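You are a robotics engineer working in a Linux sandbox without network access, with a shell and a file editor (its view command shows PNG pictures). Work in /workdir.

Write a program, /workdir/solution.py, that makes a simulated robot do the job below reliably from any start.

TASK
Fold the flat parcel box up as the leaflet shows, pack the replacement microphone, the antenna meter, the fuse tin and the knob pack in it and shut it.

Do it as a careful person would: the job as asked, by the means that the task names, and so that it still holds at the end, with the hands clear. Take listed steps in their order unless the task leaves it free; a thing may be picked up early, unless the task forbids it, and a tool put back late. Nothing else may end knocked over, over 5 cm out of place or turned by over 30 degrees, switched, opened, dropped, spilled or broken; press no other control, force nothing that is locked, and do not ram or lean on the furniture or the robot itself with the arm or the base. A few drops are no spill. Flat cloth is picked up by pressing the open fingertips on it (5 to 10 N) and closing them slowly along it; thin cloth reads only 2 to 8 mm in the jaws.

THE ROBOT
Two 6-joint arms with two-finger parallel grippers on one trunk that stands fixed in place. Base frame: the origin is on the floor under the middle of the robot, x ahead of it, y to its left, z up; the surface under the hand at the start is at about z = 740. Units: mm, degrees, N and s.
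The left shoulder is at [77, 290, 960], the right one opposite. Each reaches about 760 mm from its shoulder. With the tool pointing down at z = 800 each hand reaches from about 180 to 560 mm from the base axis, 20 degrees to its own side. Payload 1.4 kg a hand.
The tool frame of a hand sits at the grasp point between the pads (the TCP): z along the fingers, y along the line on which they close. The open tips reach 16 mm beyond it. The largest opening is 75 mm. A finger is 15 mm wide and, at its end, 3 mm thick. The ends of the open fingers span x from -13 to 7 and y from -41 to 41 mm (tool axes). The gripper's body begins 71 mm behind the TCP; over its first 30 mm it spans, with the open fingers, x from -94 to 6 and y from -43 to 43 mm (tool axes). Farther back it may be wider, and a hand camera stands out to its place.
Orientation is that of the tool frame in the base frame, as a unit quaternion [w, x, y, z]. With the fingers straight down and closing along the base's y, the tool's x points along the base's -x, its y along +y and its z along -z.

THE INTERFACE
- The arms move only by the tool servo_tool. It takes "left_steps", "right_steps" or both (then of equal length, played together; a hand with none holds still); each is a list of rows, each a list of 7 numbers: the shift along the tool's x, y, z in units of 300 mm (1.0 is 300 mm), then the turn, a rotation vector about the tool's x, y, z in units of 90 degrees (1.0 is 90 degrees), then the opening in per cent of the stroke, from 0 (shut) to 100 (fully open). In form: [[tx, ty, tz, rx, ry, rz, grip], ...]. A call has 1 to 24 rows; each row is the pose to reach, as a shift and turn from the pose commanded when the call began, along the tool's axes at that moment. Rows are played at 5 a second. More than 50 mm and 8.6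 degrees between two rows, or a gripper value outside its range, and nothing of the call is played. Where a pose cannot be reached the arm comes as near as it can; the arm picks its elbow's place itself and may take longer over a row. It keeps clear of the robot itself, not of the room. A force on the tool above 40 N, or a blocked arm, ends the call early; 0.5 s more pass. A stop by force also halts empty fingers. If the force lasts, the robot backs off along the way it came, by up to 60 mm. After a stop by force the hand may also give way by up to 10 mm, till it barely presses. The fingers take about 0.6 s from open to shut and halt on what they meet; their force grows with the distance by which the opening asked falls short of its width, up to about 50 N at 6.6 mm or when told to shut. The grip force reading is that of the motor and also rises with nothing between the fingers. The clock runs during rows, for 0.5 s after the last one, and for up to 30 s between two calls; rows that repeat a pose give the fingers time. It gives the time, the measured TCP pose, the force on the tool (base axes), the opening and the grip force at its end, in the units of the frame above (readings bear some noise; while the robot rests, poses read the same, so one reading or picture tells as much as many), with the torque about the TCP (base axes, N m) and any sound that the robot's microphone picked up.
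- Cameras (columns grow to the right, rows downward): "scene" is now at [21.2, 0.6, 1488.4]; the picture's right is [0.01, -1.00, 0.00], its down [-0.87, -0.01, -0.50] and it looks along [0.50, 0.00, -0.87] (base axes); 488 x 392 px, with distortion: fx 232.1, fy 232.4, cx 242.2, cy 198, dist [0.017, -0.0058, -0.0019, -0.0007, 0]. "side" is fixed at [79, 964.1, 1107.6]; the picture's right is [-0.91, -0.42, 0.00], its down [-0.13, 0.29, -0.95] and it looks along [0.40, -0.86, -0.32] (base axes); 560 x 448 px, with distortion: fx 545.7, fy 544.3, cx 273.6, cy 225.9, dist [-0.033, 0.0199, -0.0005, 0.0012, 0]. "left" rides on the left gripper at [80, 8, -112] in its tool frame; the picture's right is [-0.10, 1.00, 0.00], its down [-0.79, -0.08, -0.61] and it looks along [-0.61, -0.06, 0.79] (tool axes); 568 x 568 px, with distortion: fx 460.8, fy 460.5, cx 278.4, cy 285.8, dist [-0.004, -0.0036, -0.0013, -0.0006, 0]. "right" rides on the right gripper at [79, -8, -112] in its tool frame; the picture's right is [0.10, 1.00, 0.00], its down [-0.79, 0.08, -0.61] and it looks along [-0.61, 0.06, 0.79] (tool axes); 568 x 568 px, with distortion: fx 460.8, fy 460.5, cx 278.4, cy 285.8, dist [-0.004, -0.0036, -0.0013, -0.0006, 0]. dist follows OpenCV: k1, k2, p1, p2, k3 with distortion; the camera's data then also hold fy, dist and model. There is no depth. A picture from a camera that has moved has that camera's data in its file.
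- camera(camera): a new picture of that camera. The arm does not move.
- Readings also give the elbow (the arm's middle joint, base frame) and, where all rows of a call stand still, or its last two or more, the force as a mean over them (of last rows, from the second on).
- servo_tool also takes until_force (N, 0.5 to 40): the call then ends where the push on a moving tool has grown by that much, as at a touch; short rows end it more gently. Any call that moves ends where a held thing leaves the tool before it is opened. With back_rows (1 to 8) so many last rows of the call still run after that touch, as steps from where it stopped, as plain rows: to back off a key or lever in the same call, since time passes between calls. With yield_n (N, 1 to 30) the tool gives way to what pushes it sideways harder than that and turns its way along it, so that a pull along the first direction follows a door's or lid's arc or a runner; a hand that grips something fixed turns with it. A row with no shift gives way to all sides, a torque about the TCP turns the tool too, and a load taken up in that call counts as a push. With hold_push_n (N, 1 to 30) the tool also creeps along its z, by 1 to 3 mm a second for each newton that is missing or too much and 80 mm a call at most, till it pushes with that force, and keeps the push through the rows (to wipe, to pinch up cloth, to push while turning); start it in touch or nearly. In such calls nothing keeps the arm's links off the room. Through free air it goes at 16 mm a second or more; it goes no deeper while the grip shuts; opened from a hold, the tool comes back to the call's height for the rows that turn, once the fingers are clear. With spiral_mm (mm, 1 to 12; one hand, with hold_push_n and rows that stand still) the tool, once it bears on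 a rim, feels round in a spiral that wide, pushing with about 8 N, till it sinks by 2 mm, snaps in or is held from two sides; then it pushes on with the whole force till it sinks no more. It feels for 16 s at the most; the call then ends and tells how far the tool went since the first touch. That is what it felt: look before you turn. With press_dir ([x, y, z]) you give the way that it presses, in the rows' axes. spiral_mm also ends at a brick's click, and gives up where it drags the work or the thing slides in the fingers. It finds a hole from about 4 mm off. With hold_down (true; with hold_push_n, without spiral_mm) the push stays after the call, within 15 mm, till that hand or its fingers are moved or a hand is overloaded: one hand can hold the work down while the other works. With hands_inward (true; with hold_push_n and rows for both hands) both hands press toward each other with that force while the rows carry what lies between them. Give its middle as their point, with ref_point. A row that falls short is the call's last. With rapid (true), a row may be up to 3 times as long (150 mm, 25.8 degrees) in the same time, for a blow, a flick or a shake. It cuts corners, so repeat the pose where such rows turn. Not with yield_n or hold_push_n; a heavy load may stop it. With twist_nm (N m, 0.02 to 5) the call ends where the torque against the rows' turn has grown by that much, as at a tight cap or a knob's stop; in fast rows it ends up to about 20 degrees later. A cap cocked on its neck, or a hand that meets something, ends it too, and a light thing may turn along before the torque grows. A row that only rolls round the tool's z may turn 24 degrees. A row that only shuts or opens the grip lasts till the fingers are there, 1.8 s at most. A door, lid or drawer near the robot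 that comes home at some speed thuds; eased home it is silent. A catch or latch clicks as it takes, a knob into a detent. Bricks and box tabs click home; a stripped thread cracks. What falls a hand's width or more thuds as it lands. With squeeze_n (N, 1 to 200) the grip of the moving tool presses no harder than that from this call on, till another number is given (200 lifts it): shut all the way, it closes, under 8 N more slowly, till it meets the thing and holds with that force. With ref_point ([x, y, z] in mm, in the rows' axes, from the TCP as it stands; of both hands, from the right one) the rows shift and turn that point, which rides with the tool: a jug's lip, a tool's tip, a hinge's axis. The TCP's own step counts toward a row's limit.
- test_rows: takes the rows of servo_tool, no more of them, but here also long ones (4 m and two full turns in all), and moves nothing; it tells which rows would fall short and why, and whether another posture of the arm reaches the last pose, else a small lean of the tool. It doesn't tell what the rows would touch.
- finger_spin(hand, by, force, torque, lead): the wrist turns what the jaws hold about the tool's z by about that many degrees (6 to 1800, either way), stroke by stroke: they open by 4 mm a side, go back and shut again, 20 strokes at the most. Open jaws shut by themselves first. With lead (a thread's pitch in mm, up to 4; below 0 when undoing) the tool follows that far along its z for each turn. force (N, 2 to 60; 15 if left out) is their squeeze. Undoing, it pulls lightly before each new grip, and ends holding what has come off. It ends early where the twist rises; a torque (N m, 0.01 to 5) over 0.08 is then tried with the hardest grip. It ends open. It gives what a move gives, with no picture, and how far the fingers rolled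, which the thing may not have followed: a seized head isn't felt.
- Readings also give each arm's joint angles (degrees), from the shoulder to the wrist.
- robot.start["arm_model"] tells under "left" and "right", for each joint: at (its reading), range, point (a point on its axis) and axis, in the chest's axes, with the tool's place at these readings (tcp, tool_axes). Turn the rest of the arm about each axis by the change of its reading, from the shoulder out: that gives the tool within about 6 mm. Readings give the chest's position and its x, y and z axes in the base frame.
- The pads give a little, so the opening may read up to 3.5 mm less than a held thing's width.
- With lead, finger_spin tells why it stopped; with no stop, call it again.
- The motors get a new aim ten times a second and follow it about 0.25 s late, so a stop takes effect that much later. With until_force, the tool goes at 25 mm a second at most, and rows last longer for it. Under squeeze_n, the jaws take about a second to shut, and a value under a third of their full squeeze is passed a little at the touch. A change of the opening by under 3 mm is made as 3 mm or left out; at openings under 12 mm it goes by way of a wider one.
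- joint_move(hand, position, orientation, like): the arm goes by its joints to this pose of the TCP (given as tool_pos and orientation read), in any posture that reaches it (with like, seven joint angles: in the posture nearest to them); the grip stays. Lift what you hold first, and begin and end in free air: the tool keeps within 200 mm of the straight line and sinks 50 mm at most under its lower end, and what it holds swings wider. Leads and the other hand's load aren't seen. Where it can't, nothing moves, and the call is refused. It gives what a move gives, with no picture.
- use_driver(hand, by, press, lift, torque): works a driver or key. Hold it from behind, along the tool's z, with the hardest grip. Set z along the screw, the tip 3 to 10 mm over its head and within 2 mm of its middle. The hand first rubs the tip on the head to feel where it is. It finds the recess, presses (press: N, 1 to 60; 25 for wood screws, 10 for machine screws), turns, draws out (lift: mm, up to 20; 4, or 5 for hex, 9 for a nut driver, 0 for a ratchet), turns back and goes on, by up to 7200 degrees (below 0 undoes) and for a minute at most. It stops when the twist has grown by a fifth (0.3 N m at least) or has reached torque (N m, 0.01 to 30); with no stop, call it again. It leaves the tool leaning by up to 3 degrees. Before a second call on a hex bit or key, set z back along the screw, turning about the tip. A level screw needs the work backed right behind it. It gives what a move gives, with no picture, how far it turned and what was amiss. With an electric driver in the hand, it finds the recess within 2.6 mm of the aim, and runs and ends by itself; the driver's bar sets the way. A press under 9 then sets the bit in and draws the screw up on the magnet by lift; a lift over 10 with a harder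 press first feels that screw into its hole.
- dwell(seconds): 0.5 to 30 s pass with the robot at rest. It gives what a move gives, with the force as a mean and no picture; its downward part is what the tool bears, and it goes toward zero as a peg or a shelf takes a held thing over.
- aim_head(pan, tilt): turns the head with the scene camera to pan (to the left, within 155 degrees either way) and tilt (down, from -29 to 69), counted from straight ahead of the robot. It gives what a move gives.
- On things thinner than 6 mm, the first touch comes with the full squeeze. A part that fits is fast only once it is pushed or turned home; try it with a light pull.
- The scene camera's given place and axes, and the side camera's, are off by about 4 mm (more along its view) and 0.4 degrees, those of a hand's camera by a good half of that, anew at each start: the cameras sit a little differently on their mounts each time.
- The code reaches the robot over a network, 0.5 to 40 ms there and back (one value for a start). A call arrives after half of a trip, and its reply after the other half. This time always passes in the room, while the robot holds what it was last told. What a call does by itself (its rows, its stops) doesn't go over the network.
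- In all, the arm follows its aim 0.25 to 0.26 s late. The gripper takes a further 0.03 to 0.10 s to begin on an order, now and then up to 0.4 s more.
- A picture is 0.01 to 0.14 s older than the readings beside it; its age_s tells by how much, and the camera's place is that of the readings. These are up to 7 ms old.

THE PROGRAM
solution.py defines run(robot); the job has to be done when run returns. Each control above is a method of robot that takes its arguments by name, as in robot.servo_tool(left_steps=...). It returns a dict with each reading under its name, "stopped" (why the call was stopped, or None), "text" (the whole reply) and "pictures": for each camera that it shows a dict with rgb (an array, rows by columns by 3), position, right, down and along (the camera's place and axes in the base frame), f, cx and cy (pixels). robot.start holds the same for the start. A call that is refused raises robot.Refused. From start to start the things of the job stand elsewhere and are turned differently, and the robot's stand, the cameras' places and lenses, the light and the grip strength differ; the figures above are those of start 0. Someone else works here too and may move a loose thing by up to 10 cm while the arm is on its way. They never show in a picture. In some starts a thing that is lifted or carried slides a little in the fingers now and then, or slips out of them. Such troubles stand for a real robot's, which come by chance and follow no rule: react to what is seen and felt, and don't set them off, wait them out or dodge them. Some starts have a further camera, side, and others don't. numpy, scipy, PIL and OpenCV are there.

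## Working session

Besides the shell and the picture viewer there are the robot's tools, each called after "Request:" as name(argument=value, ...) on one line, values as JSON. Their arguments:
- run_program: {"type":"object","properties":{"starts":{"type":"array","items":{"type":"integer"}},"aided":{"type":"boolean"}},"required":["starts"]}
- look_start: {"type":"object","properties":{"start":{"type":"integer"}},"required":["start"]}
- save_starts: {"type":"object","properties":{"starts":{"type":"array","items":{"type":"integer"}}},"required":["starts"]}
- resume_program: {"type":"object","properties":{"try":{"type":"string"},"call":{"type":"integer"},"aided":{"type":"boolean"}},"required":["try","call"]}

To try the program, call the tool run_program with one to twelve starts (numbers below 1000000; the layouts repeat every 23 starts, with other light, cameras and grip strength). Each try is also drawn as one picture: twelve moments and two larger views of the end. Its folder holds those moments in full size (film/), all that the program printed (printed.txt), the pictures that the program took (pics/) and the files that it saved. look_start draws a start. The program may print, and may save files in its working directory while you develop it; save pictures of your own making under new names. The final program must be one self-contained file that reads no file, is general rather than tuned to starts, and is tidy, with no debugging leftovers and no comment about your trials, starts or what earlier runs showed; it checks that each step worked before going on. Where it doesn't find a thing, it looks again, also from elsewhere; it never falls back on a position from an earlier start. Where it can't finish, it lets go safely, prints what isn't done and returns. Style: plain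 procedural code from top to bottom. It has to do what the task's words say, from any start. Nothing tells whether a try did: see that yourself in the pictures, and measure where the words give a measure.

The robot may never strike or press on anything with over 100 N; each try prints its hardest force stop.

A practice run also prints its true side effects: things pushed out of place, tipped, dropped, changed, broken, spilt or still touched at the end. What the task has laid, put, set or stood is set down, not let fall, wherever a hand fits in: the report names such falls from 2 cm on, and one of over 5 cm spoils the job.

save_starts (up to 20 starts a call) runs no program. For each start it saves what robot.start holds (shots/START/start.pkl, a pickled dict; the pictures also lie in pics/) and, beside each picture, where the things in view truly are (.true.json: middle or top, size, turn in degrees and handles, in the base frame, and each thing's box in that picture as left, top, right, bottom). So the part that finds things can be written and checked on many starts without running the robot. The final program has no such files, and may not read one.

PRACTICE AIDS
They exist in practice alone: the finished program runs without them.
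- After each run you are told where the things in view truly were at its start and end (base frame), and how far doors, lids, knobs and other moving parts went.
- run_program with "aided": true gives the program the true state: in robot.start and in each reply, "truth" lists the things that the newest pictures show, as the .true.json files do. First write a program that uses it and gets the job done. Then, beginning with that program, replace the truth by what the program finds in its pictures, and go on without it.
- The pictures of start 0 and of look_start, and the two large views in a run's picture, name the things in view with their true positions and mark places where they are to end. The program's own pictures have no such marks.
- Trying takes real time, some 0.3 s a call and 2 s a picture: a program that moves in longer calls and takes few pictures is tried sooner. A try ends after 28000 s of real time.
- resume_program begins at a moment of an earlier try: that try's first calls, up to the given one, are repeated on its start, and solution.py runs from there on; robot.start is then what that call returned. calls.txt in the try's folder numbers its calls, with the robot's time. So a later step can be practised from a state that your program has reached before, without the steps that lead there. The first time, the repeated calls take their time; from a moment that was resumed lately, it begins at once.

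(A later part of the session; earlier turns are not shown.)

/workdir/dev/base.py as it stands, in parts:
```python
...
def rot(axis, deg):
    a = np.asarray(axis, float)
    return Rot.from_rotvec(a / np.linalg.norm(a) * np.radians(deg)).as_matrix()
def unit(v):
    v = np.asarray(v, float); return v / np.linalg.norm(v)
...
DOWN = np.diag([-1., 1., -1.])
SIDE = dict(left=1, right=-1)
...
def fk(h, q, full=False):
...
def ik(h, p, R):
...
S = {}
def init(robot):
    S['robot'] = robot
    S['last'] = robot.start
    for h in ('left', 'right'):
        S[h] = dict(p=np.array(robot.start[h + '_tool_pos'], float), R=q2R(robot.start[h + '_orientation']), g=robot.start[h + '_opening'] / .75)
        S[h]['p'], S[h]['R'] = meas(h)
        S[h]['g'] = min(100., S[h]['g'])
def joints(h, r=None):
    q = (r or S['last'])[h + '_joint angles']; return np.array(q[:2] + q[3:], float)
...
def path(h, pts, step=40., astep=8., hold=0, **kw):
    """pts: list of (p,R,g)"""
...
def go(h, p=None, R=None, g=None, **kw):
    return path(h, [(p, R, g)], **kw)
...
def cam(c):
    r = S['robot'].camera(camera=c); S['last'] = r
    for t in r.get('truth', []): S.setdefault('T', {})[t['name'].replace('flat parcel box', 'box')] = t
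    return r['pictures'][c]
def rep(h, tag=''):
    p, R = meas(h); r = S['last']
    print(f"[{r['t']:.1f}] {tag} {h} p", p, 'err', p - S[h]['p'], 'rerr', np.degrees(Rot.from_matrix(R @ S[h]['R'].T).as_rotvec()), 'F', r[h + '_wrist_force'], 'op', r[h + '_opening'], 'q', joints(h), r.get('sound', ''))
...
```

Request:
run_program(starts=[1], aided=true)

```text
start 1: the program crashed; ended at 21 s after 22 calls; force stops 0; side effects: none; picture: runs/004_start1/film.png
truly, at the start (base frame, mm): flat parcel box middle [451.0, 212.0, 741.0], turned 4.0 degrees; replacement microphone middle [436.0, -262.0, 752.0], turned 78.0 degrees; flat parcel box inside top [451.0, 214.0, 743.0], turned 4.0 degrees; antenna meter middle [297.0, -62.0, 751.0], turned -165.0 degrees; fuse tin middle [442.0, -186.0, 749.0], turned -76.0 degrees; knob pack middle [541.0, -87.0, 750.0], turned 36.0 degrees; flat parcel box left front ear middle [332.0, 99.0, 741.0], turned to -0.0 degrees (shut 90.0, open 0.0); flat parcel box left side middle [324.0, 204.0, 741.0], turned to 0.0 degrees (shut 90.0, open 0.0); flat parcel box front wall middle [459.0, 103.0, 741.0], turned to -0.0 degrees (shut 90.0, open 0.0); flat parcel box wall top middle [461.0, 69.0, 741.0], turned to -0.0 degrees (shut 90.0, open 0.0); flat parcel box inner wall middle [463.0, 36.0, 741.0], turned to -0.0 degrees (shut 90.0, open 0.0); flat parcel box left back ear middle [317.0, 309.0, 741.0], turned to 0.0 degrees (shut 90.0, open 0.0); flat parcel box back wall middle [444.0, 322.0, 741.0], turned to -0.0 degrees (shut 90.0, open 0.0); flat parcel box right front ear middle [585.0, 116.0, 741.0], turned to -0.0 degrees (shut 90.0, open 0.0); flat parcel box right side middle [578.0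, 221.0, 741.0], turned to -0.0 degrees (shut 90.0, open 0.0); flat parcel box left lid wing middle [321.0, 422.0, 741.0], turned to 0.0 degrees (shut 90.0, open 0.0)
truly, at the end (base frame, mm): flat parcel box middle [451.0, 212.0, 741.0], turned 4.0 degrees; replacement microphone middle [436.0, -262.0, 752.0], turned 78.0 degrees; flat parcel box inside top [451.0, 214.0, 743.0], turned 4.0 degrees; antenna meter middle [297.0, -62.0, 751.0], turned -165.0 degrees; fuse tin middle [442.0, -186.0, 749.0], turned -76.0 degrees; knob pack middle [541.0, -87.0, 750.0], turned 36.0 degrees; flat parcel box left front ear middle [332.0, 99.0, 741.0], turned to -0.0 degrees (shut 90.0, open 0.0); flat parcel box inner wall middle [463.0, 36.0, 741.0], turned to -0.0 degrees (shut 90.0, open 0.0); flat parcel box wall top middle [461.0, 69.0, 741.0], turned to -0.0 degrees (shut 90.0, open 0.0); flat parcel box front wall middle [459.0, 103.0, 741.0], turned to -0.0 degrees (shut 90.0, open 0.0); flat parcel box left side middle [324.0, 204.0, 741.0], turned to 0.0 degrees (shut 90.0, open 0.0); flat parcel box right front ear middle [585.0, 116.0, 741.0], turned to -0.0 degrees (shut 90.0, open 0.0); flat parcel box left back ear middle [317.0, 309.0, 741.0], turned to 0.0 degrees (shut 90.0, open 0.0); flat parcel box back wall middle [444.0, 322.0, 741.0], turned to -0.0 degrees (shut 90.0, open 0.0); flat parcel box right side middle [578.0, 221.0, 741.0], turned to -0.0 degrees (shut 90.0, open 0.0); flat parcel box right back ear middle [571.0, 326.0, 741.0], turned to 0.0 degrees (shut 90.0, open 0.0)
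truly, parts that move: flat parcel box left front ear turns from 90 (shut) to 0 (open) degrees: -0 at the start, -0 to -0 on the way, -0 at the end; flat parcel box left side turns from 90 (shut) to 0 (open) degrees: 0 at the start, 0 to 0 on the way, 0 at the end; flat parcel box front wall turns from 90 (shut) to 0 (open) degrees: -0 at the start, -0 to -0 on the way, -0 at the end; flat parcel box wall top turns from 90 (shut) to 0 (open) degrees: -0 at the start, -0 to -0 on the way, -0 at the end; flat parcel box inner wall turns from 90 (shut) to 0 (open) degrees: -0 at the start, -0 to -0 on the way, -0 at the end; flat parcel box left back ear turns from 90 (shut) to 0 (open) degrees: 0 at the start, 0 to 0 on the way, 0 at the end; flat parcel box back wall turns from 90 (shut) to 0 (open) degrees: -0 at the start, -0 to -0 on the way, -0 at the end; flat parcel box right front ear turns from 90 (shut) to 0 (open) degrees: -0 at the start, -0 to -0 on the way, -0 at the end
 np.float64(22.32659716742836))
[8.5]  left p [621.1 199.5 994.8] err [-3.1 -0.4  6.3] rerr [-0.5 -1.5 -1.8] F [-5.6, 0.9, -2.1] op 75.0 q [10.8 40.5 53.9 43.4 95.7 12.7] 
[15.4]  left p [330.4  46.2 873.6] err [ 0.4  6.2 -6.4] rerr [1.5 1.  3.1] F [3.0, -3.0, 0.9] op 75.0 q [ 50.   27.6  94.7  59.4  90.2 -81.9] 
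[ 329.9 -121.4  950.2] (array([ 24.4,   2.8, 109.8,  52.4,  60.1, -55.9]), np.float64(35.61681815953722))
STOP right None [('right hand out of reach, approached as far as the arm can', 'row 12 (row 12: the arm would meet the other arm; short by 11.0 mm and 9.0 degrees)')]
[18.3]  right p [ 327.5 -137.8  952.6] err [0. 0. 0.] rerr [0. 0. 0.] F [0.2, -0.1, 1.5] op 75.0 q [ 23.6   1.4 110.   53.4  64.8 -47.1] 
STOP left None [('left hand out of reach, approached as far as the arm can', 'row 1 (row 1: the arm would meet the other arm; short by 0.0 mm and 7.0 degrees)')]
[19.1]  left p [331.   44.4 873.2] err [0. 0. 0.] rerr [0. 0. 0.] F [1.8, -3.4, -0.3] op 75.0 q [ 50.2  27.5  95.   59.   90.2 -83.6] 
STOP left None [('left hand out of reach, approached as far as the arm can', 'row 1 (row 1: the arm would meet the other arm; short by 1.0 mm and 7.0 degrees)')]
[19.9]  left p [330.9  44.4 873.3] err [0. 0. 0.] rerr [0. 0. 0.] F [1.6, -2.4, -0.9] op 75.0 q [ 50.2  27.5  95.   59.   90.2 -83.6] 
STOP left None [('left hand out of reach, approached as far as the arm can', 'row 1 (row 1: the arm would meet the other arm; short by 1.0 mm and 8.0 degrees)')]
[20.6]  left p [330.9  44.3 873.3] err [0. 0. 0.] rerr [0. 0. 0.] F [3.0, -2.2, -0.1] op 75.0 q [ 50.2  27.5  95.   59.   90.2 -83.6] 
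STOP left None [('left hand out of reach, approached as far as the arm can', 'row 1 (row 1: the arm would meet the other arm; short by 1.0 mm and 8.0 degrees)')]
Traceback (most recent call last):
  File "solution.py", line 127, in run
    go('left', [330, 40, 880], rot(Z, yaw) @ DOWN, 100); rep('left')
    ~~^^^^^^^^^^^^^^^^^^^^^^^^^^^^^^^^^^^^^^^^^^^^^^^^^
  File "solution.py", line 90, in go
    return path(h, [(p, R, g)], **kw)
  File "solution.py", line 78, in path
    while np.degrees(Rot.from_matrix(c['R'].T @ part[-1][1]).magnitude()) > 150: part = part[:-1]
                                                ~~~~^^^^
IndexError: list index out of range
```

```bash
cd /workdir; P=runs/004_start1/pics; ls $P | grep png | tr '\n' ' '; python3 - <<'E'
from PIL import Image
import glob
fs=sorted(glob.glob('/workdir/runs/004_start1/pics/*_left.png'))[1:5]
o=Image.new('RGB',(1136+568,1136))
for i,f in enumerate(fs): o.paste(Image.open(f).rotate(180),((i%2)*568,(i//2)*568))
o.paste(Image.open(sorted(glob.glob('/workdir/runs/004_start1/pics/*_right.png'))[1]).rotate(180),(1136,0))
o.save('v/a.png')
E
```

```text
000_left.png 000_right.png 000_scene.png 000_side.png 004_left.png 007_left.png 009_left.png 011_left.png 018_right.png 020_right.png 022_right.png 024_right.png 
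```

View /workdir/v/a.png

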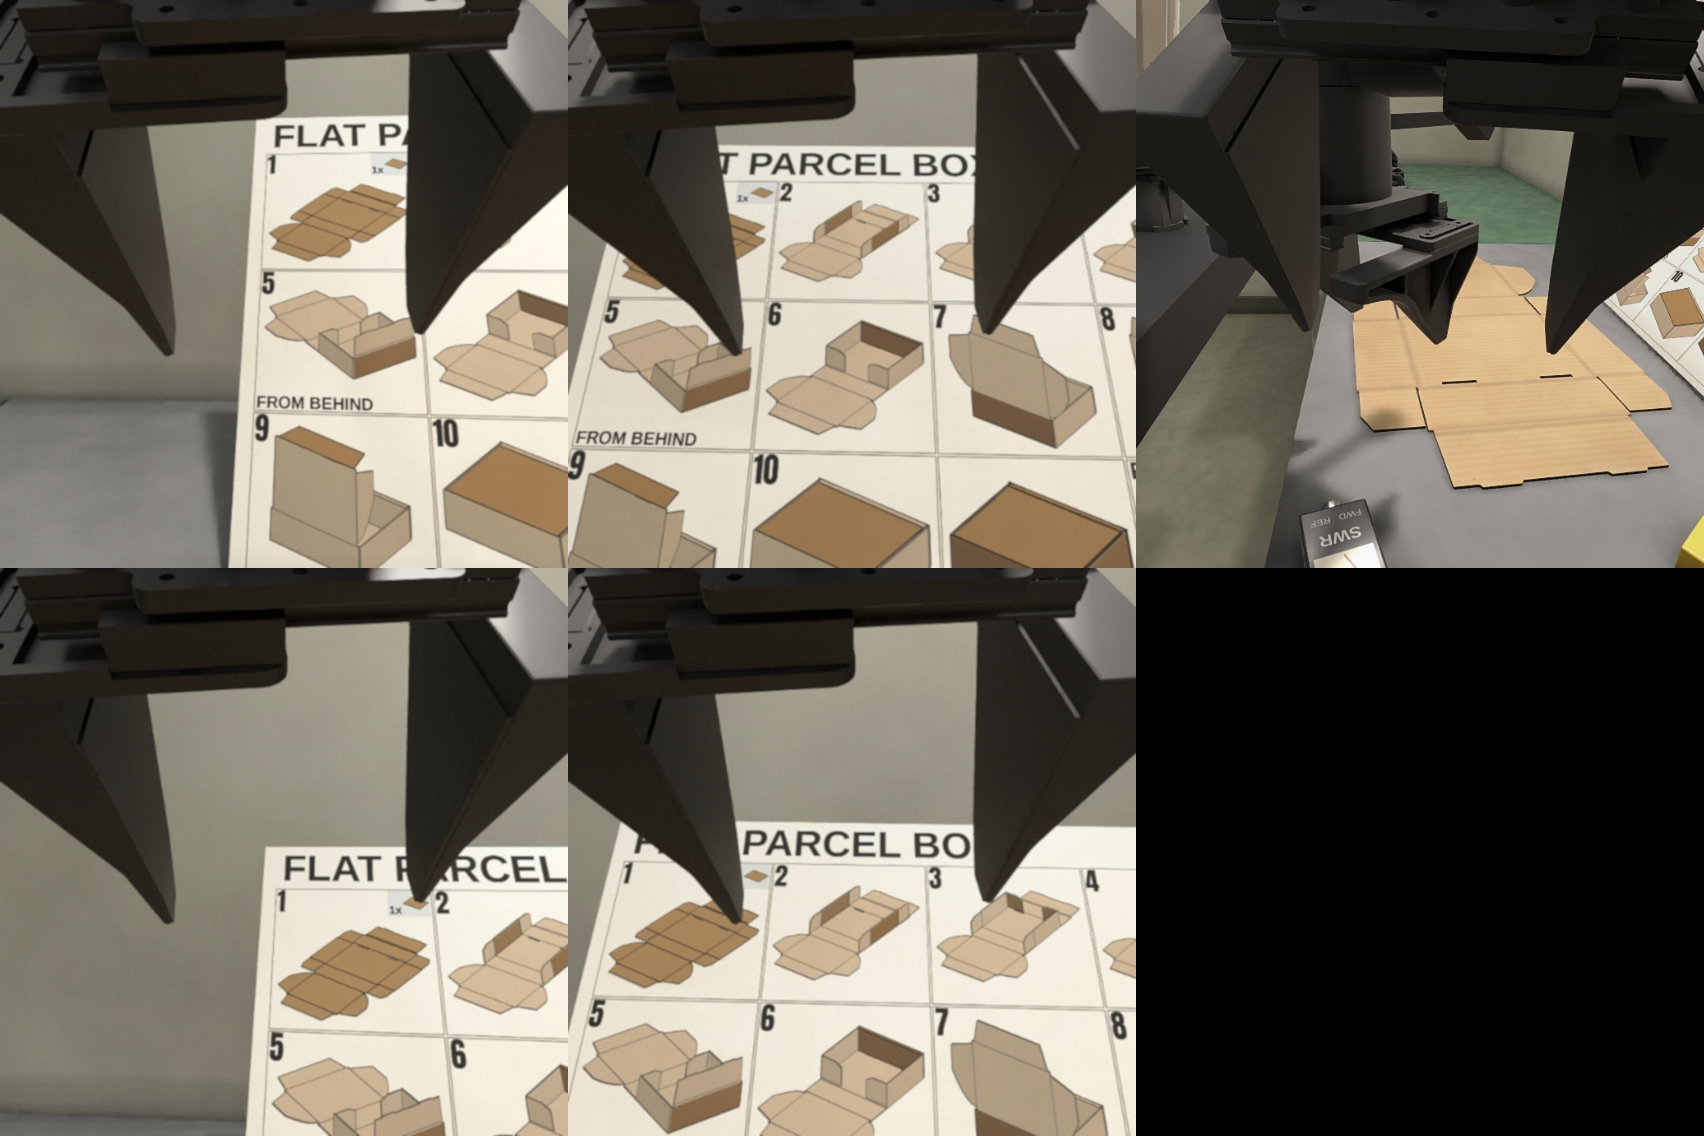

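```bash
cd /workdir; sed -i 's/> 150: part = part\[:-1\]/> 150 and len(part) > 1: part = part[:-1]/' dev/base.py
cat >> dev/base.py <<'E'
def look(h, campos, target, up):
    s = SIDE[h]
    al = unit([-0.61, -0.06 * s, 0.79]); dn = np.array([-0.79, -0.08 * s, -0.61]); dn = unit(dn - al * (dn @ al))
    C = np.array([np.cross(dn, al), dn, al]).T
    a = unit(np.array(target) - np.array(campos)); d = -np.array(up, float); d = unit(d - a * (d @ a))
    R = np.array([np.cross(d, a), d, a]).T @ C.T
    return np.array(campos) - R @ [80, 8 * s, -112], R
LOG = []
def snap(c, tag=''):
    pic = cam(c); r = S['last']
    LOG.append(dict(tag=tag, cam=c, pic=pic, r={k: v for k, v in r.items() if k != 'pictures'}, cmd={h: dict(S[h]) for h in SIDE}))
    return pic
def dump():
    pickle.dump(LOG, open('log.pkl', 'wb'))
def boxframe(start):
    for t in start['truth']:
        if t['name'] == 'flat parcel box':
            return np.array(t['centre'][:2] + [740.]), rot(Z, t['yaw'])
E
cat > dev/e3.py <<'E'
def run(robot):
    init(robot)
    c, B = boxframe(robot.start)
    rng = np.random.default_rng(1)
    go('right', [250, -330, 950], DOWN)
    for h in ('left', 'right'):
        n = 0
        while n < 22:
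            tgt = c + B @ [rng.uniform(-70, 70), rng.uniform(-120, 260) if h == 'left' else rng.uniform(-130, 0), 0]
            if h == 'left':
                R = rot(Z, rng.uniform(-110, 110)) @ rot(Y, rng.uniform(-25, 35)) @ rot(X, rng.uniform(-25, 25)) @ DOWN
            else:
                R = rot(Z, 45) @ rot(Y, rng.uniform(-50, 0)) @ rot(X, rng.uniform(-20, 20)) @ rot(Z, rng.uniform(-90, 90)) @ DOWN
            d = R @ unit([-0.45, 0, 0.89]); 
            if d[2] > -0.5: continue
            p = tgt - d * rng.uniform(200, 380) - R @ [80, 8 * SIDE[h], -112]
            q, m = ik(h, p, R)
            if m < 8 or p[2] < 800 or p[0] < 260 or p[0] > 540 or (h == 'left' and p[1] < 40) or abs(q[5]) > 100: continue
            q0 = joints(h); k = int(np.ceil(np.abs(q - q0).max() / 20))
            pts = [(*fk(h, q0 + (q - q0) * (i + 1) / k), 100) for i in range(k)]
            if min(x[0][2] for x in pts) < 790: continue
            path(h, pts, hold=1); rep(h); snap(h); n += 1
        go(h, [250, 380 * SIDE[h], 950], DOWN)
    snap('scene')
    dump()
E
cat dev/base.py dev/e3.py > solution.py
```

```text
(no output)
```

Request:
run_program(starts=[7], aided=true)

```text
start 7: the program crashed; ended at 3 s after 3 calls; force stops 0; side effects: none; picture: runs/005_start7/film.png
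truly, at the start (base frame, mm): flat parcel box middle [440.0, 136.0, 741.0], turned 7.0 degrees; replacement microphone middle [419.0, -250.0, 752.0], turned -96.0 degrees; flat parcel box inside top [440.0, 138.0, 743.0], turned 7.0 degrees; antenna meter middle [541.0, -155.0, 751.0], turned 112.0 degrees; fuse tin middle [448.0, -146.0, 749.0], turned 87.0 degrees; knob pack middle [325.0, -83.0, 750.0], turned -172.0 degrees; flat parcel box left side middle [314.0, 121.0, 741.0], turned to 0.0 degrees (shut 90.0, open 0.0); flat parcel box left front ear middle [326.0, 17.0, 741.0], turned to -0.0 degrees (shut 90.0, open 0.0); flat parcel box left back ear middle [302.0, 226.0, 741.0], turned to 0.0 degrees (shut 90.0, open 0.0); flat parcel box inner wall middle [461.0, -40.0, 741.0], turned to -0.0 degrees (shut 90.0, open 0.0); flat parcel box front wall middle [453.0, 27.0, 741.0], turned to -0.0 degrees (shut 90.0, open 0.0); flat parcel box back wall middle [427.0, 245.0, 741.0], turned to -0.0 degrees (shut 90.0, open 0.0); flat parcel box wall top middle [457.0, -7.0, 741.0], turned to -0.0 degrees (shut 90.0, open 0.0); flat parcel box left lid wing middle [300.0, 339.0, 741.0], turned to 0.0 degrees (shut 90.0, open 0.0); flat parcel box right side middle [566.0, 151.0, 741.0], turned to -0.0 degrees (shut 90.0, open 0.0); flat parcel box lid middle [415.0, 349.0, 741.0], turned to 0.0 degrees (shut 90.0, open 0.0)
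truly, at the end (base frame, mm): flat parcel box middle [440.0, 136.0, 741.0], turned 7.0 degrees; replacement microphone middle [419.0, -250.0, 752.0], turned -96.0 degrees; flat parcel box inside top [440.0, 138.0, 743.0], turned 7.0 degrees; antenna meter middle [541.0, -155.0, 751.0], turned 112.0 degrees; fuse tin middle [448.0, -146.0, 749.0], turned 87.0 degrees; knob pack middle [325.0, -83.0, 750.0], turned -172.0 degrees; flat parcel box left side middle [314.0, 121.0, 741.0], turned to 0.0 degrees (shut 90.0, open 0.0); flat parcel box left front ear middle [326.0, 17.0, 741.0], turned to -0.0 degrees (shut 90.0, open 0.0); flat parcel box front wall middle [453.0, 27.0, 741.0], turned to -0.0 degrees (shut 90.0, open 0.0); flat parcel box left back ear middle [302.0, 226.0, 741.0], turned to 0.0 degrees (shut 90.0, open 0.0); flat parcel box wall top middle [457.0, -7.0, 741.0], turned to -0.0 degrees (shut 90.0, open 0.0); flat parcel box back wall middle [427.0, 245.0, 741.0], turned to -0.0 degrees (shut 90.0, open 0.0); flat parcel box inner wall middle [461.0, -40.0, 741.0], turned to -0.0 degrees (shut 90.0, open 0.0); flat parcel box right side middle [566.0, 151.0, 741.0], turned to -0.0 degrees (shut 90.0, open 0.0); flat parcel box right front ear middle [579.0, 47.0, 741.0], turned to -0.0 degrees (shut 90.0, open 0.0); flat parcel box right back ear middle [554.0, 255.0, 741.0], turned to 0.0 degrees (shut 90.0, open 0.0)
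truly, parts that move: flat parcel box left side turns from 90 (shut) to 0 (open) degrees: 0 at the start, 0 to 0 on the way, 0 at the end; flat parcel box left front ear turns from 90 (shut) to 0 (open) degrees: -0 at the start, -0 to -0 on the way, -0 at the end; flat parcel box left back ear turns from 90 (shut) to 0 (open) degrees: 0 at the start, 0 to 0 on the way, 0 at the end; flat parcel box inner wall turns from 90 (shut) to 0 (open) degrees: -0 at the start, -0 to -0 on the way, -0 at the end; flat parcel box front wall turns from 90 (shut) to 0 (open) degrees: -0 at the start, -0 to -0 on the way, -0 at the end; flat parcel box back wall turns from 90 (shut) to 0 (open) degrees: -0 at the start, -0 to -0 on the way, -0 at the end; flat parcel box wall top turns from 90 (shut) to 0 (open) degrees: -0 at the start, -0 to -0 on the way, -0 at the end; flat parcel box left lid wing turns from 90 (shut) to 0 (open) degrees: 0 at the start, 0 to 0 on the way, 0 at the end
[3.1]  left p [381.8 116.7 862.3] err [-1.2  0.9  8.3] rerr [-0.9  0.7 -0.8] F [1.0, 0.2, 1.3] op 74.9 q [ 35.7  25.9  99.8  47.3 114.4  47.1] 
Traceback (most recent call last):
  File "solution.py", line 143, in run
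    q0 = joints(h); k = int(np.ceil(np.abs(q - q0).max() / 20))
  File "solution.py", line 59, in joints
    q = (r or S['last'])[h + '_joint angles']; return np.array(q[:2] + q[3:], float)
        ~~~~~~~~~~~~~~~~^^^^^^^^^^^^^^^^^^^^^
KeyError: 'left_joint angles'
```

```bash
cd /workdir; python3 - <<'E'
s=open('dev/base.py').read()
s=s.replace("r = S['robot'].camera(camera=c); S['last'] = r","r = S['robot'].camera(camera=c); S['last'] = {**S['last'], **r}")
open('dev/base.py','w').write(s)
E
cat dev/base.py dev/e3.py > solution.py
```

```text
(no output)
```

Request:
run_program(starts=[7], aided=true)

```text
start 7: the program ran to its end; ended at 142 s after 96 calls; force stops 0; side effects: none; picture: runs/006_start7/film.png
truly, at the start (base frame, mm): flat parcel box middle [440.0, 136.0, 741.0], turned 7.0 degrees; replacement microphone middle [419.0, -250.0, 752.0], turned -96.0 degrees; flat parcel box inside top [440.0, 138.0, 743.0], turned 7.0 degrees; antenna meter middle [541.0, -155.0, 751.0], turned 112.0 degrees; fuse tin middle [448.0, -146.0, 749.0], turned 87.0 degrees; knob pack middle [325.0, -83.0, 750.0], turned -172.0 degrees; flat parcel box left side middle [314.0, 121.0, 741.0], turned to 0.0 degrees (shut 90.0, open 0.0); flat parcel box left front ear middle [326.0, 17.0, 741.0], turned to -0.0 degrees (shut 90.0, open 0.0); flat parcel box left back ear middle [302.0, 226.0, 741.0], turned to 0.0 degrees (shut 90.0, open 0.0); flat parcel box inner wall middle [461.0, -40.0, 741.0], turned to -0.0 degrees (shut 90.0, open 0.0); flat parcel box front wall middle [453.0, 27.0, 741.0], turned to -0.0 degrees (shut 90.0, open 0.0); flat parcel box back wall middle [427.0, 245.0, 741.0], turned to -0.0 degrees (shut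 90.0, open 0.0); flat parcel box wall top middle [457.0, -7.0, 741.0], turned to -0.0 degrees (shut 90.0, open 0.0); flat parcel box left lid wing middle [300.0, 339.0, 741.0], turned to 0.0 degrees (shut 90.0, open 0.0); flat parcel box right side middle [566.0, 151.0, 741.0], turned to -0.0 degrees (shut 90.0, open 0.0); flat parcel box lid middle [415.0, 349.0, 741.0], turned to 0.0 degrees (shut 90.0, open 0.0)
truly, at the end (base frame, mm): flat parcel box middle [440.0, 136.0, 741.0], turned 7.0 degrees; replacement microphone middle [419.0, -250.0, 752.0], turned -96.0 degrees; flat parcel box inside top [440.0, 138.0, 743.0], turned 7.0 degrees; antenna meter middle [541.0, -155.0, 751.0], turned 112.0 degrees; fuse tin middle [448.0, -146.0, 749.0], turned 87.0 degrees; knob pack middle [325.0, -83.0, 750.0], turned -172.0 degrees; flat parcel box left lid wing middle [300.0, 339.0, 741.0], turned to 0.0 degrees (shut 90.0, open 0.0); flat parcel box lid flap middle [403.0, 448.0, 741.0], turned to -0.0 degrees (shut 90.0, open 0.0); flat parcel box lid middle [415.0, 349.0, 741.0], turned to 0.0 degrees (shut 90.0, open 0.0); flat parcel box left back ear middle [302.0, 226.0, 741.0], turned to 0.0 degrees (shut 90.0, open 0.0); flat parcel box back wall middle [427.0, 245.0, 741.0], turned to -0.0 degrees (shut 90.0, open 0.0); flat parcel box left side middle [314.0, 121.0, 741.0], turned to 0.0 degrees (shut 90.0, open 0.0); flat parcel box right lid wing middle [529.0, 366.0, 741.0], turned to 0.0 degrees (shut 90.0, open 0.0); flat parcel box right back ear middle [554.0, 255.0, 741.0], turned to 0.0 degrees (shut 90.0, open 0.0); flat parcel box left front ear middle [326.0, 17.0, 741.0], turned to -0.0 degrees (shut 90.0, open 0.0); flat parcel box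 inner wall middle [461.0, -40.0, 741.0], turned to -0.0 degrees (shut 90.0, open 0.0)
truly, parts that move: flat parcel box left side turns from 90 (shut) to 0 (open) degrees: 0 at the start, 0 to 0 on the way, 0 at the end; flat parcel box left front ear turns from 90 (shut) to 0 (open) degrees: -0 at the start, -0 to -0 on the way, -0 at the end; flat parcel box left back ear turns from 90 (shut) to 0 (open) degrees: 0 at the start, 0 to 0 on the way, 0 at the end; flat parcel box inner wall turns from 90 (shut) to 0 (open) degrees: -0 at the start, -0 to -0 on the way, -0 at the end; flat parcel box front wall turns from 90 (shut) to 0 (open) degrees: -0 at the start, -0 to -0 on the way, -0 at the end; flat parcel box back wall turns from 90 (shut) to 0 (open) degrees: -0 at the start, -0 to -0 on the way, -0 at the end; flat parcel box wall top turns from 90 (shut) to 0 (open) degrees: -0 at the start, -0 to -0 on the way, -0 at the end; flat parcel box left lid wing turns from 90 (shut) to 0 (open) degrees: 0 at the start, 0 to 0 on the way, 0 at the end
p [336.1 -30.4 839.5] err [-1.4 -3.7 -8. ] rerr [-2.3  0.6  0.7] F [2.5, 2.7, -0.6] op 74.9 q [ 43.8  23.  109.9  26.7  88.1  -2.1] 
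[96.6]  right p [399.3  97.4 864.6] err [-0.8 -0.5  4.4] rerr [-0.2 -1.9  0.8] F [-3.0, -2.3, -0.2] op 74.9 q [40.3 40.2 85.  28.  75.2 74.3] 
[102.6]  right p [402.  -32.3 857.2] err [ -1.4  -0.6 -10.1] rerr [-0.3  2.1 -0.5] F [3.5, 2.7, -0.9] op 74.9 q [ 45.1  17.9 124.2   2.3  93.4 -79.3] 
[104.2]  right p [352.7 -70.6 805.2] err [-1.7 -1.6 -7. ] rerr [-2.3  0.6  0.8] F [1.9, 2.8, -2.7] op 74.9 q [ 42.   16.2 138.2  -8.4  85.8 -58.9] 
[106.5]  right p [347.4  40.  935.8] err [-1.7  2.   3.6] rerr [1.7 0.3 1. ] F [-2.7, -5.4, -2.1] op 74.9 q [ 59.5  37.1  68.2  64.5 106.4 -41.2] 
[108.0]  right p [401.9  22.1 843.6] err [ 1.1  0.  10.2] rerr [-0.1 -0.7 -0.6] F [-0.3, 1.4, 1.3] op 74.9 q [ 52.1  37.3  90.6  30.4 105.  -43. ] 
[109.1]  right p [378.4  62.1 800. ] err [-8.2 -3.1 -0.7] rerr [0.1 1.8 0.1] F [-2.3, -3.8, 1.1] op 74.9 q [ 59.7  47.4  86.   28.  112.6 -44.9] 
[113.1]  right p [365.6  43.5 828.5] err [ -0.9  -2.3 -11.5] rerr [-2.4  0.6  0.7] F [2.2, 2.4, -1.1] op 74.9 q [ 41.4  31.7 104.8  15.2  82.   48.8] 
[114.6]  right p [357.7  73.3 868.1] err [-1.2  1.3  5.7] rerr [ 1.5 -0.4  1.1] F [-2.3, -3.5, 0.3] op 74.9 q [ 50.1  33.1  88.8  38.2 100.7  76. ] 
[120.6]  right p [401.3   2.9 818.2] err [-0.   0.6  6.3] rerr [-0.1 -1.3 -0.2] F [-4.7, -3.5, 0.4] op 74.9 q [ 43.7  50.6  67.9  60.3  81.9 -67.4] 
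[124.4]  right p [385.9  -1.5 843.1] err [ -2.   -2.  -11.5] rerr [-2.3  0.6  0.9] F [3.0, 2.9, -1.2] op 74.9 q [ 35.7  30.  101.8  22.8  78.1  24.7] 
[125.9]  right p [315.3  53.  834.3] err [-2.   6.1 -6.3] rerr [0.4 0.7 1.7] F [0.7, 1.9, -1.3] op 74.9 q [ 56.1  30.1 101.3  27.8 106.4  49.6] 
[130.2]  right p [423.8  58.8 834.2] err [-0.4 -0.1  7.2] rerr [ 0.6 -1.3 -0.7] F [-4.2, -4.5, -0.2] op 74.9 q [ 48.8  45.7  75.6  39.4  89.4 -62.4] 
[131.8]  right p [365.6 -24.6 916.9] err [ 0.9  1.5 -4.8] rerr [ 0.1  1.2 -0.8] F [2.9, 2.1, 0.5] op 74.9 q [ 49.4  16.4 103.4  39.1  94.1 -69.9] 
[133.5]  right p [380.9   1.8 856.9] err [-0.3  0.   1.3] rerr [1.  0.4 0.9] F [-2.3, -3.8, -1.2] op 74.9 q [ 51.8  45.9  70.5  60.2 103.2 -40.2] 
[136.6]  right p [417.7  51.5 904.5] err [ 0.8 -1.2  6.1] rerr [-0.3 -2.   1. ] F [-5.9, -3.1, -1.6] op 74.9 q [37.7 52.5 47.4 66.8 77.3 32.5] 
[138.9]  right p [361.5 122.2 820. ] err [ -4.6  -3.3 -15.3] rerr [-1.8  2.   1.2] F [3.2, 2.7, -1.4] op 74.9 q [ 53.7  40.2  91.8  23.  102.5  93.4]
```

```bash
cd /workdir; cat > dev/vis.py <<'E'
def project(pic, P):
    P = np.asarray(P, float) - pic['position']
    x = P @ pic['right']; y = P @ pic['down']; z = P @ pic['along']
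    x = x / z; y = y / z; k1, k2, p1, p2, k3 = pic['dist']
    r2 = x * x + y * y; f = 1 + r2 * (k1 + r2 * (k2 + r2 * k3))
    xd = x * f + 2 * p1 * x * y + p2 * (r2 + 2 * x * x); yd = y * f + p1 * (r2 + 2 * y * y) + 2 * p2 * x * y
    return np.stack([pic['f'] * xd + pic['cx'], pic['fy'] * yd + pic['cy']], -1)
def ortho(pic, c, B, u0=-200, u1=200, v0=-250, v1=400, res=0.5, z=3):
    U, V = np.meshgrid(np.arange(u0, u1, res), np.arange(v0, v1, res), indexing='ij')
    P = np.stack([U, V, np.full_like(U, z)], -1) @ B.T + c
    m = project(pic, P).astype(np.float32)
    m[(P - pic['position']) @ pic['along'] < 20] = -1
    return cv2.remap(pic['rgb'], m[..., 0], m[..., 1], cv2.INTER_CUBIC)
E
python3 - <<'E'
exec(open('dev/base.py').read()); exec(open('dev/vis.py').read())
from PIL import Image
L=pickle.load(open('runs/006_start7/log.pkl','rb'))
prev={}
for l in L[:-1]:
    h=l['cam'];q=joints(h,l['r']);qc=ik(h,l['cmd'][h]['p'],l['cmd'][h]['R'])[0]
    if h in prev: print(h,np.round(qc-prev[h]),' err',np.round(q-qc,2).tolist(), l['r'][h+'_wrist_force'])
    prev[h]=qc
c=np.array([440,136,740.]);B=rot(Z,7)
o=Image.new('RGB',(433*4,266*6))
for i,l in enumerate(L[:22]+L[-1:]):
    o.paste(Image.fromarray(ortho(l['pic'],c,B,res=1.5)),((i%4)*433,(i//4)*266))
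o.save('v/a.png')
E
```

```text
left [ -45.   12.  -19.   30.  -35. -102.]  err [0.07, -1.48, 1.33, -1.22, 0.81, 1.12] [-3.8, -1.3, 0.0]
left [ -6. -29.  22. -16.  -8.  47.]  err [0.33, 0.99, -0.76, 0.92, 1.01, -1.08] [3.0, 0.7, 0.6]
left [ 39.  31. -43.  18.  12. 105.]  err [-0.14, -1.53, 1.69, -1.28, -0.61, -1.2] [-5.6, 2.5, -0.9]
left [-47. -15.  49. -22. -30. -53.]  err [-0.01, 1.25, -0.72, 0.97, 1.41, 1.04] [3.2, 1.6, 0.1]
left [ 64.  -4. -13.   1.  60.  16.]  err [-0.01, 1.2, 1.52, -1.22, -1.22, -0.68] [0.5, 0.1, -1.7]
left [-39.  16.  -9.  -4.  -8. -23.]  err [0.08, -1.45, 1.74, 0.22, 0.76, 0.74] [-4.7, 0.6, -0.2]
left [ 17. -21.  31. -34. -30. -42.]  err [-0.43, 1.55, -1.01, 1.39, 1.05, 0.78] [3.4, -0.6, -0.1]
left [  0.  20. -35.  57.  23.  -3.]  err [-0.41, -1.65, 1.33, -1.28, -1.05, 0.55] [-4.3, 0.6, 0.2]
left [-14.   5.  -4. -17.  -5.  81.]  err [0.29, -1.35, 1.01, 0.92, 0.59, -1.1] [-5.1, 0.5, 0.1]
left [  -3.   -8.    2.    2.  -28. -126.]  err [0.32, 1.81, -0.07, -0.68, 0.8, 0.96] [1.9, -1.2, -0.1]
left [ 32.  19. -28.  15.  32.  60.]  err [0.33, -1.99, 2.25, -1.67, -0.93, -1.13] [-4.7, 4.2, -0.5]
left [-40. -30.  51. -27.  -8.  37.]  err [0.2, 1.32, -0.64, 0.73, 0.93, -0.94] [4.2, 0.1, -0.1]
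left [ 29.  -0.  -6.   9. -11. -69.]  err [-0.27, 1.24, 1.61, -1.29, 0.72, 0.91] [0.0, 0.0, -2.3]
left [-14.  28. -23.  15.  24.  -9.]  err [0.0, -1.39, 1.3, -1.15, -0.9, 0.61] [-3.8, 1.1, 0.5]
left [-10. -47.  34. -11. -18.  38.]  err [0.49, 0.62, -0.6, 0.85, 0.68, -1.03] [2.5, -1.1, 0.9]
left [-8. 18. -2. -6. 12. 44.]  err [0.36, -0.91, 0.14, 0.98, -0.62, -1.07] [-2.4, -0.7, 0.3]
left [  30.  -19.   36.  -43.   -1. -136.]  err [-0.37, 0.98, -0.78, 1.22, -0.18, 1.11] [3.0, -0.5, -0.2]
left [-11.  38. -59.  46.  10. 121.]  err [0.44, -1.4, 1.16, -0.95, -0.72, -1.31] [-4.4, -0.1, -0.2]
left [ 15. -37.  26.  -2. -32.  33.]  err [-0.22, 0.9, -1.02, -0.25, 0.99, -1.04] [3.0, -1.3, 1.6]
left [   0.   46.  -32.   18.   23. -116.]  err [-0.11, -1.41, 1.16, -1.01, -0.87, 1.08] [-4.3, 2.2, 0.4]
left [ 4. -2. -4.  2. -4. -8.]  err [0.05, 0.84, 1.35, -1.18, 0.78, 0.97] [-1.0, -0.4, -1.0]
right [ -4.  -5.  16. -23. -12.  49.]  err [0.51, 2.05, -1.0, 1.18, 1.26, -0.9] [3.8, 4.1, -1.6]
right [  9. -23.  28. -11.  26. -92.]  err [-0.19, 1.47, -0.66, 0.93, -0.83, 1.03] [1.6, 2.2, -0.8]
right [ 20.  27. -51.  43.  14. 157.]  err [-0.3, -1.36, 1.17, -0.86, -0.94, -0.77] [-1.5, -5.0, -0.5]
right [   0.  -18.   20.   -1.    3. -124.]  err [-0.28, 1.97, -0.96, 0.44, -1.07, 1.14] [1.9, 3.6, -1.2]
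right [-21.  -4.  16. -24. -27.  33.]  err [0.32, 1.6, -0.74, 1.16, 0.98, -0.87] [2.5, 2.7, -0.6]
right [ -3.  20. -27.   3. -13.  77.]  err [0.29, -1.18, 1.02, -0.71, 0.93, -1.03] [-3.0, -2.3, -0.2]
right [   5.  -25.   41.  -27.   20. -156.]  err [-0.21, 1.6, -0.8, 1.08, -0.82, 0.91] [3.5, 2.7, -0.9]
right [ -4.  -2.  14. -11.  -9.  22.]  err [0.47, 1.52, -0.9, 1.59, 0.91, -1.12] [1.9, 2.8, -2.7]
right [ 18.  24. -73.  76.  23.  17.]  err [0.01, -1.81, 1.8, -1.67, -1.21, -0.89] [-2.7, -5.4, -2.1]
right [ -8.  -1.  25. -37.  -4.  -3.]  err [0.14, -0.87, -0.96, 1.61, 0.89, 0.54] [-0.3, 1.4, 1.3]
right [ 8. 10. -7. -2. 10. -2.]  err [0.13, -1.0, 1.26, 0.93, -1.51, 0.6] [-2.3, -3.8, 1.1]
right [-18. -19.  21. -13. -33.  95.]  err [0.33, 1.97, -1.33, 1.53, 1.03, -1.09] [2.2, 2.4, -1.1]
right [  9.   5. -19.  26.  21.  27.]  err [-0.13, -1.43, 1.34, -1.45, -0.98, -0.95] [-2.3, -3.5, 0.3]
right [  -7.   18.  -21.   21.  -21. -145.]  err [0.4, -1.44, 1.05, -0.66, 0.97, 0.57] [-4.7, -3.5, 0.4]
right [ -8. -24.  36. -39.  -4.  94.]  err [0.42, 1.9, -0.86, 1.13, 1.06, -1.1] [3.0, 2.9, -1.2]
right [21.  1. -1.  7. 31. 25.]  err [0.24, 1.26, -0.35, -1.22, -1.35, -1.15] [0.7, 1.9, -1.3]
right [  -7.   18.  -28.   12.  -19. -114.]  err [0.27, -1.63, 1.55, -1.26, 0.82, 0.82] [-4.2, -4.5, -0.2]
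right [  1. -32.  30.  -2.   6.  -8.]  err [-0.34, 1.31, -1.06, 0.51, -0.75, 0.85] [2.9, 2.1, 0.5]
right [  2.  32. -35.  23.   9.  32.]  err [-0.22, -1.21, 1.41, -1.12, -0.92, -1.12] [-2.3, -3.8, -1.2]
right [-15.   7. -23.   6. -28.  73.]  err [0.32, -1.51, 1.15, -0.82, 1.22, -1.06] [-5.9, -3.1, -1.6]
right [ 17. -16.  46. -46.  28.  61.]  err [-0.18, 1.95, -0.9, 1.39, -1.11, -1.01] [3.2, 2.7, -1.4]
```

View /workdir/v/a.png

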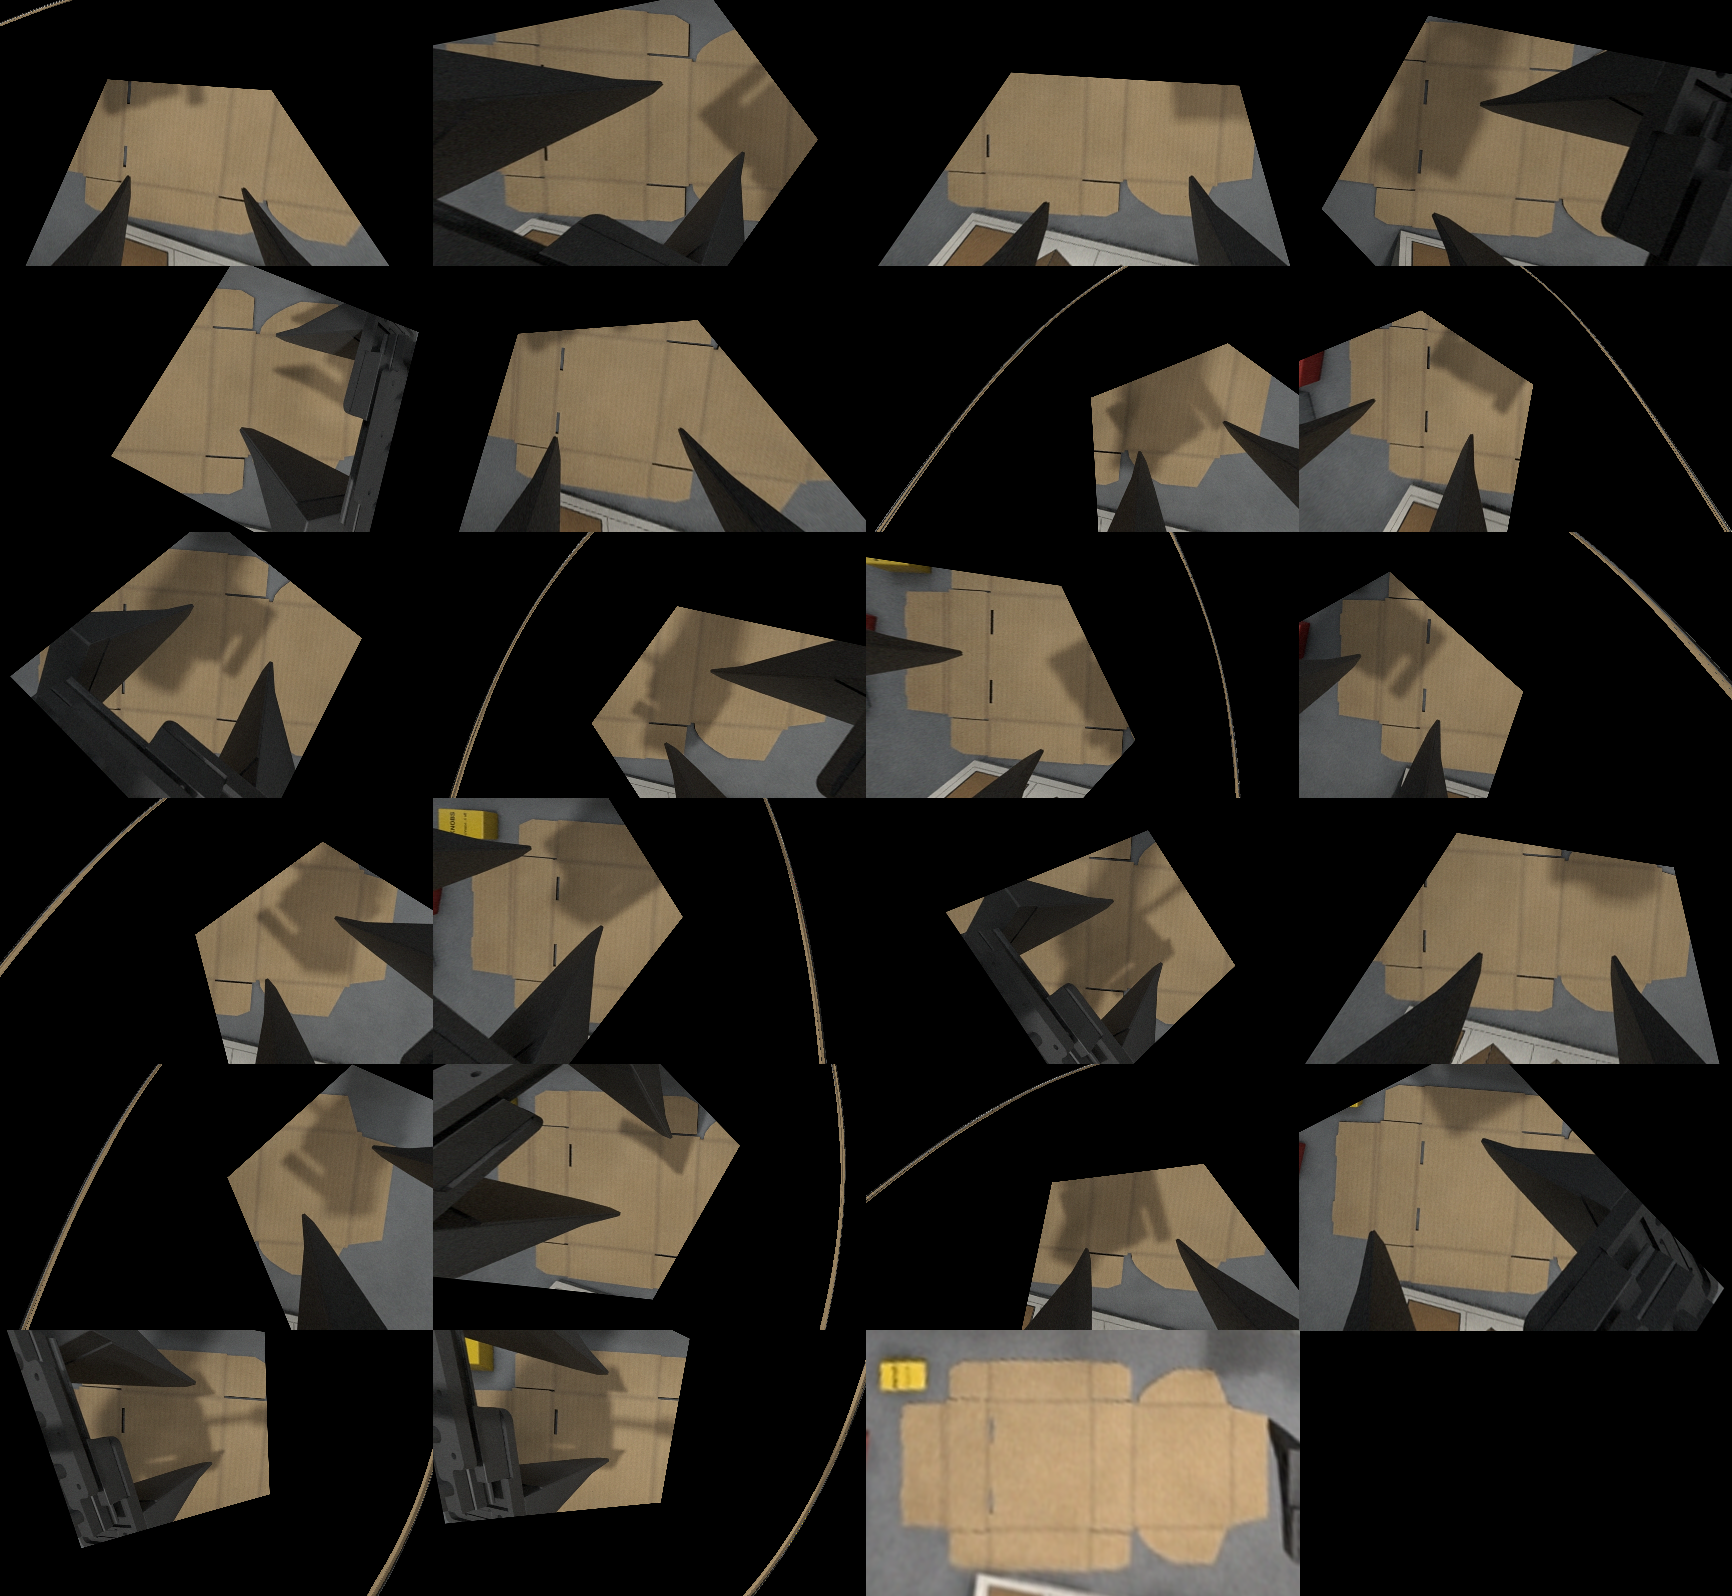

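```bash
cd /workdir; cat > cal1.py <<'E'
exec(open('dev/base.py').read()); exec(open('dev/vis.py').read())
from PIL import Image
from scipy.optimize import least_squares
from scipy.ndimage import map_coordinates, gaussian_filter, gaussian_filter1d
L=pickle.load(open('runs/006_start7/log.pkl','rb'))
c=np.array([440,136,740.]);B=rot(Z,7)
pic=L[-1]['pic']
im=ortho(pic,c,B,res=0.5)
im=cv2.cvtColor(im,cv2.COLOR_RGB2BGR)
for v in range(-250,400,50): cv2.line(im,(2*(v+250),0),(2*(v+250),15),(0,0,255)); cv2.putText(im,str(v),(2*(v+250),30),0,.4,(0,0,255))
for u in range(-200,200,50): cv2.line(im,(0,2*(u+200)),(15,2*(u+200)),(0,0,255)); cv2.putText(im,str(u),(18,2*(u+200)),0,.4,(0,0,255))
cv2.imwrite('v/a.png',im)
for l in L:
    for t in l['r']['truth']:
        if 'flap' in t['name']: print(B.T@(t['pivot']-c),B.T@(t['centre']-c),B.T@(t['handles'][0]-c) if 'handles' in t else '')
E
python3 cal1.py | sort | uniq
```

```text
[  1.1 288.    1. ] [  1.3 314.2   1. ] [  1.6 333.3   1. ]
```

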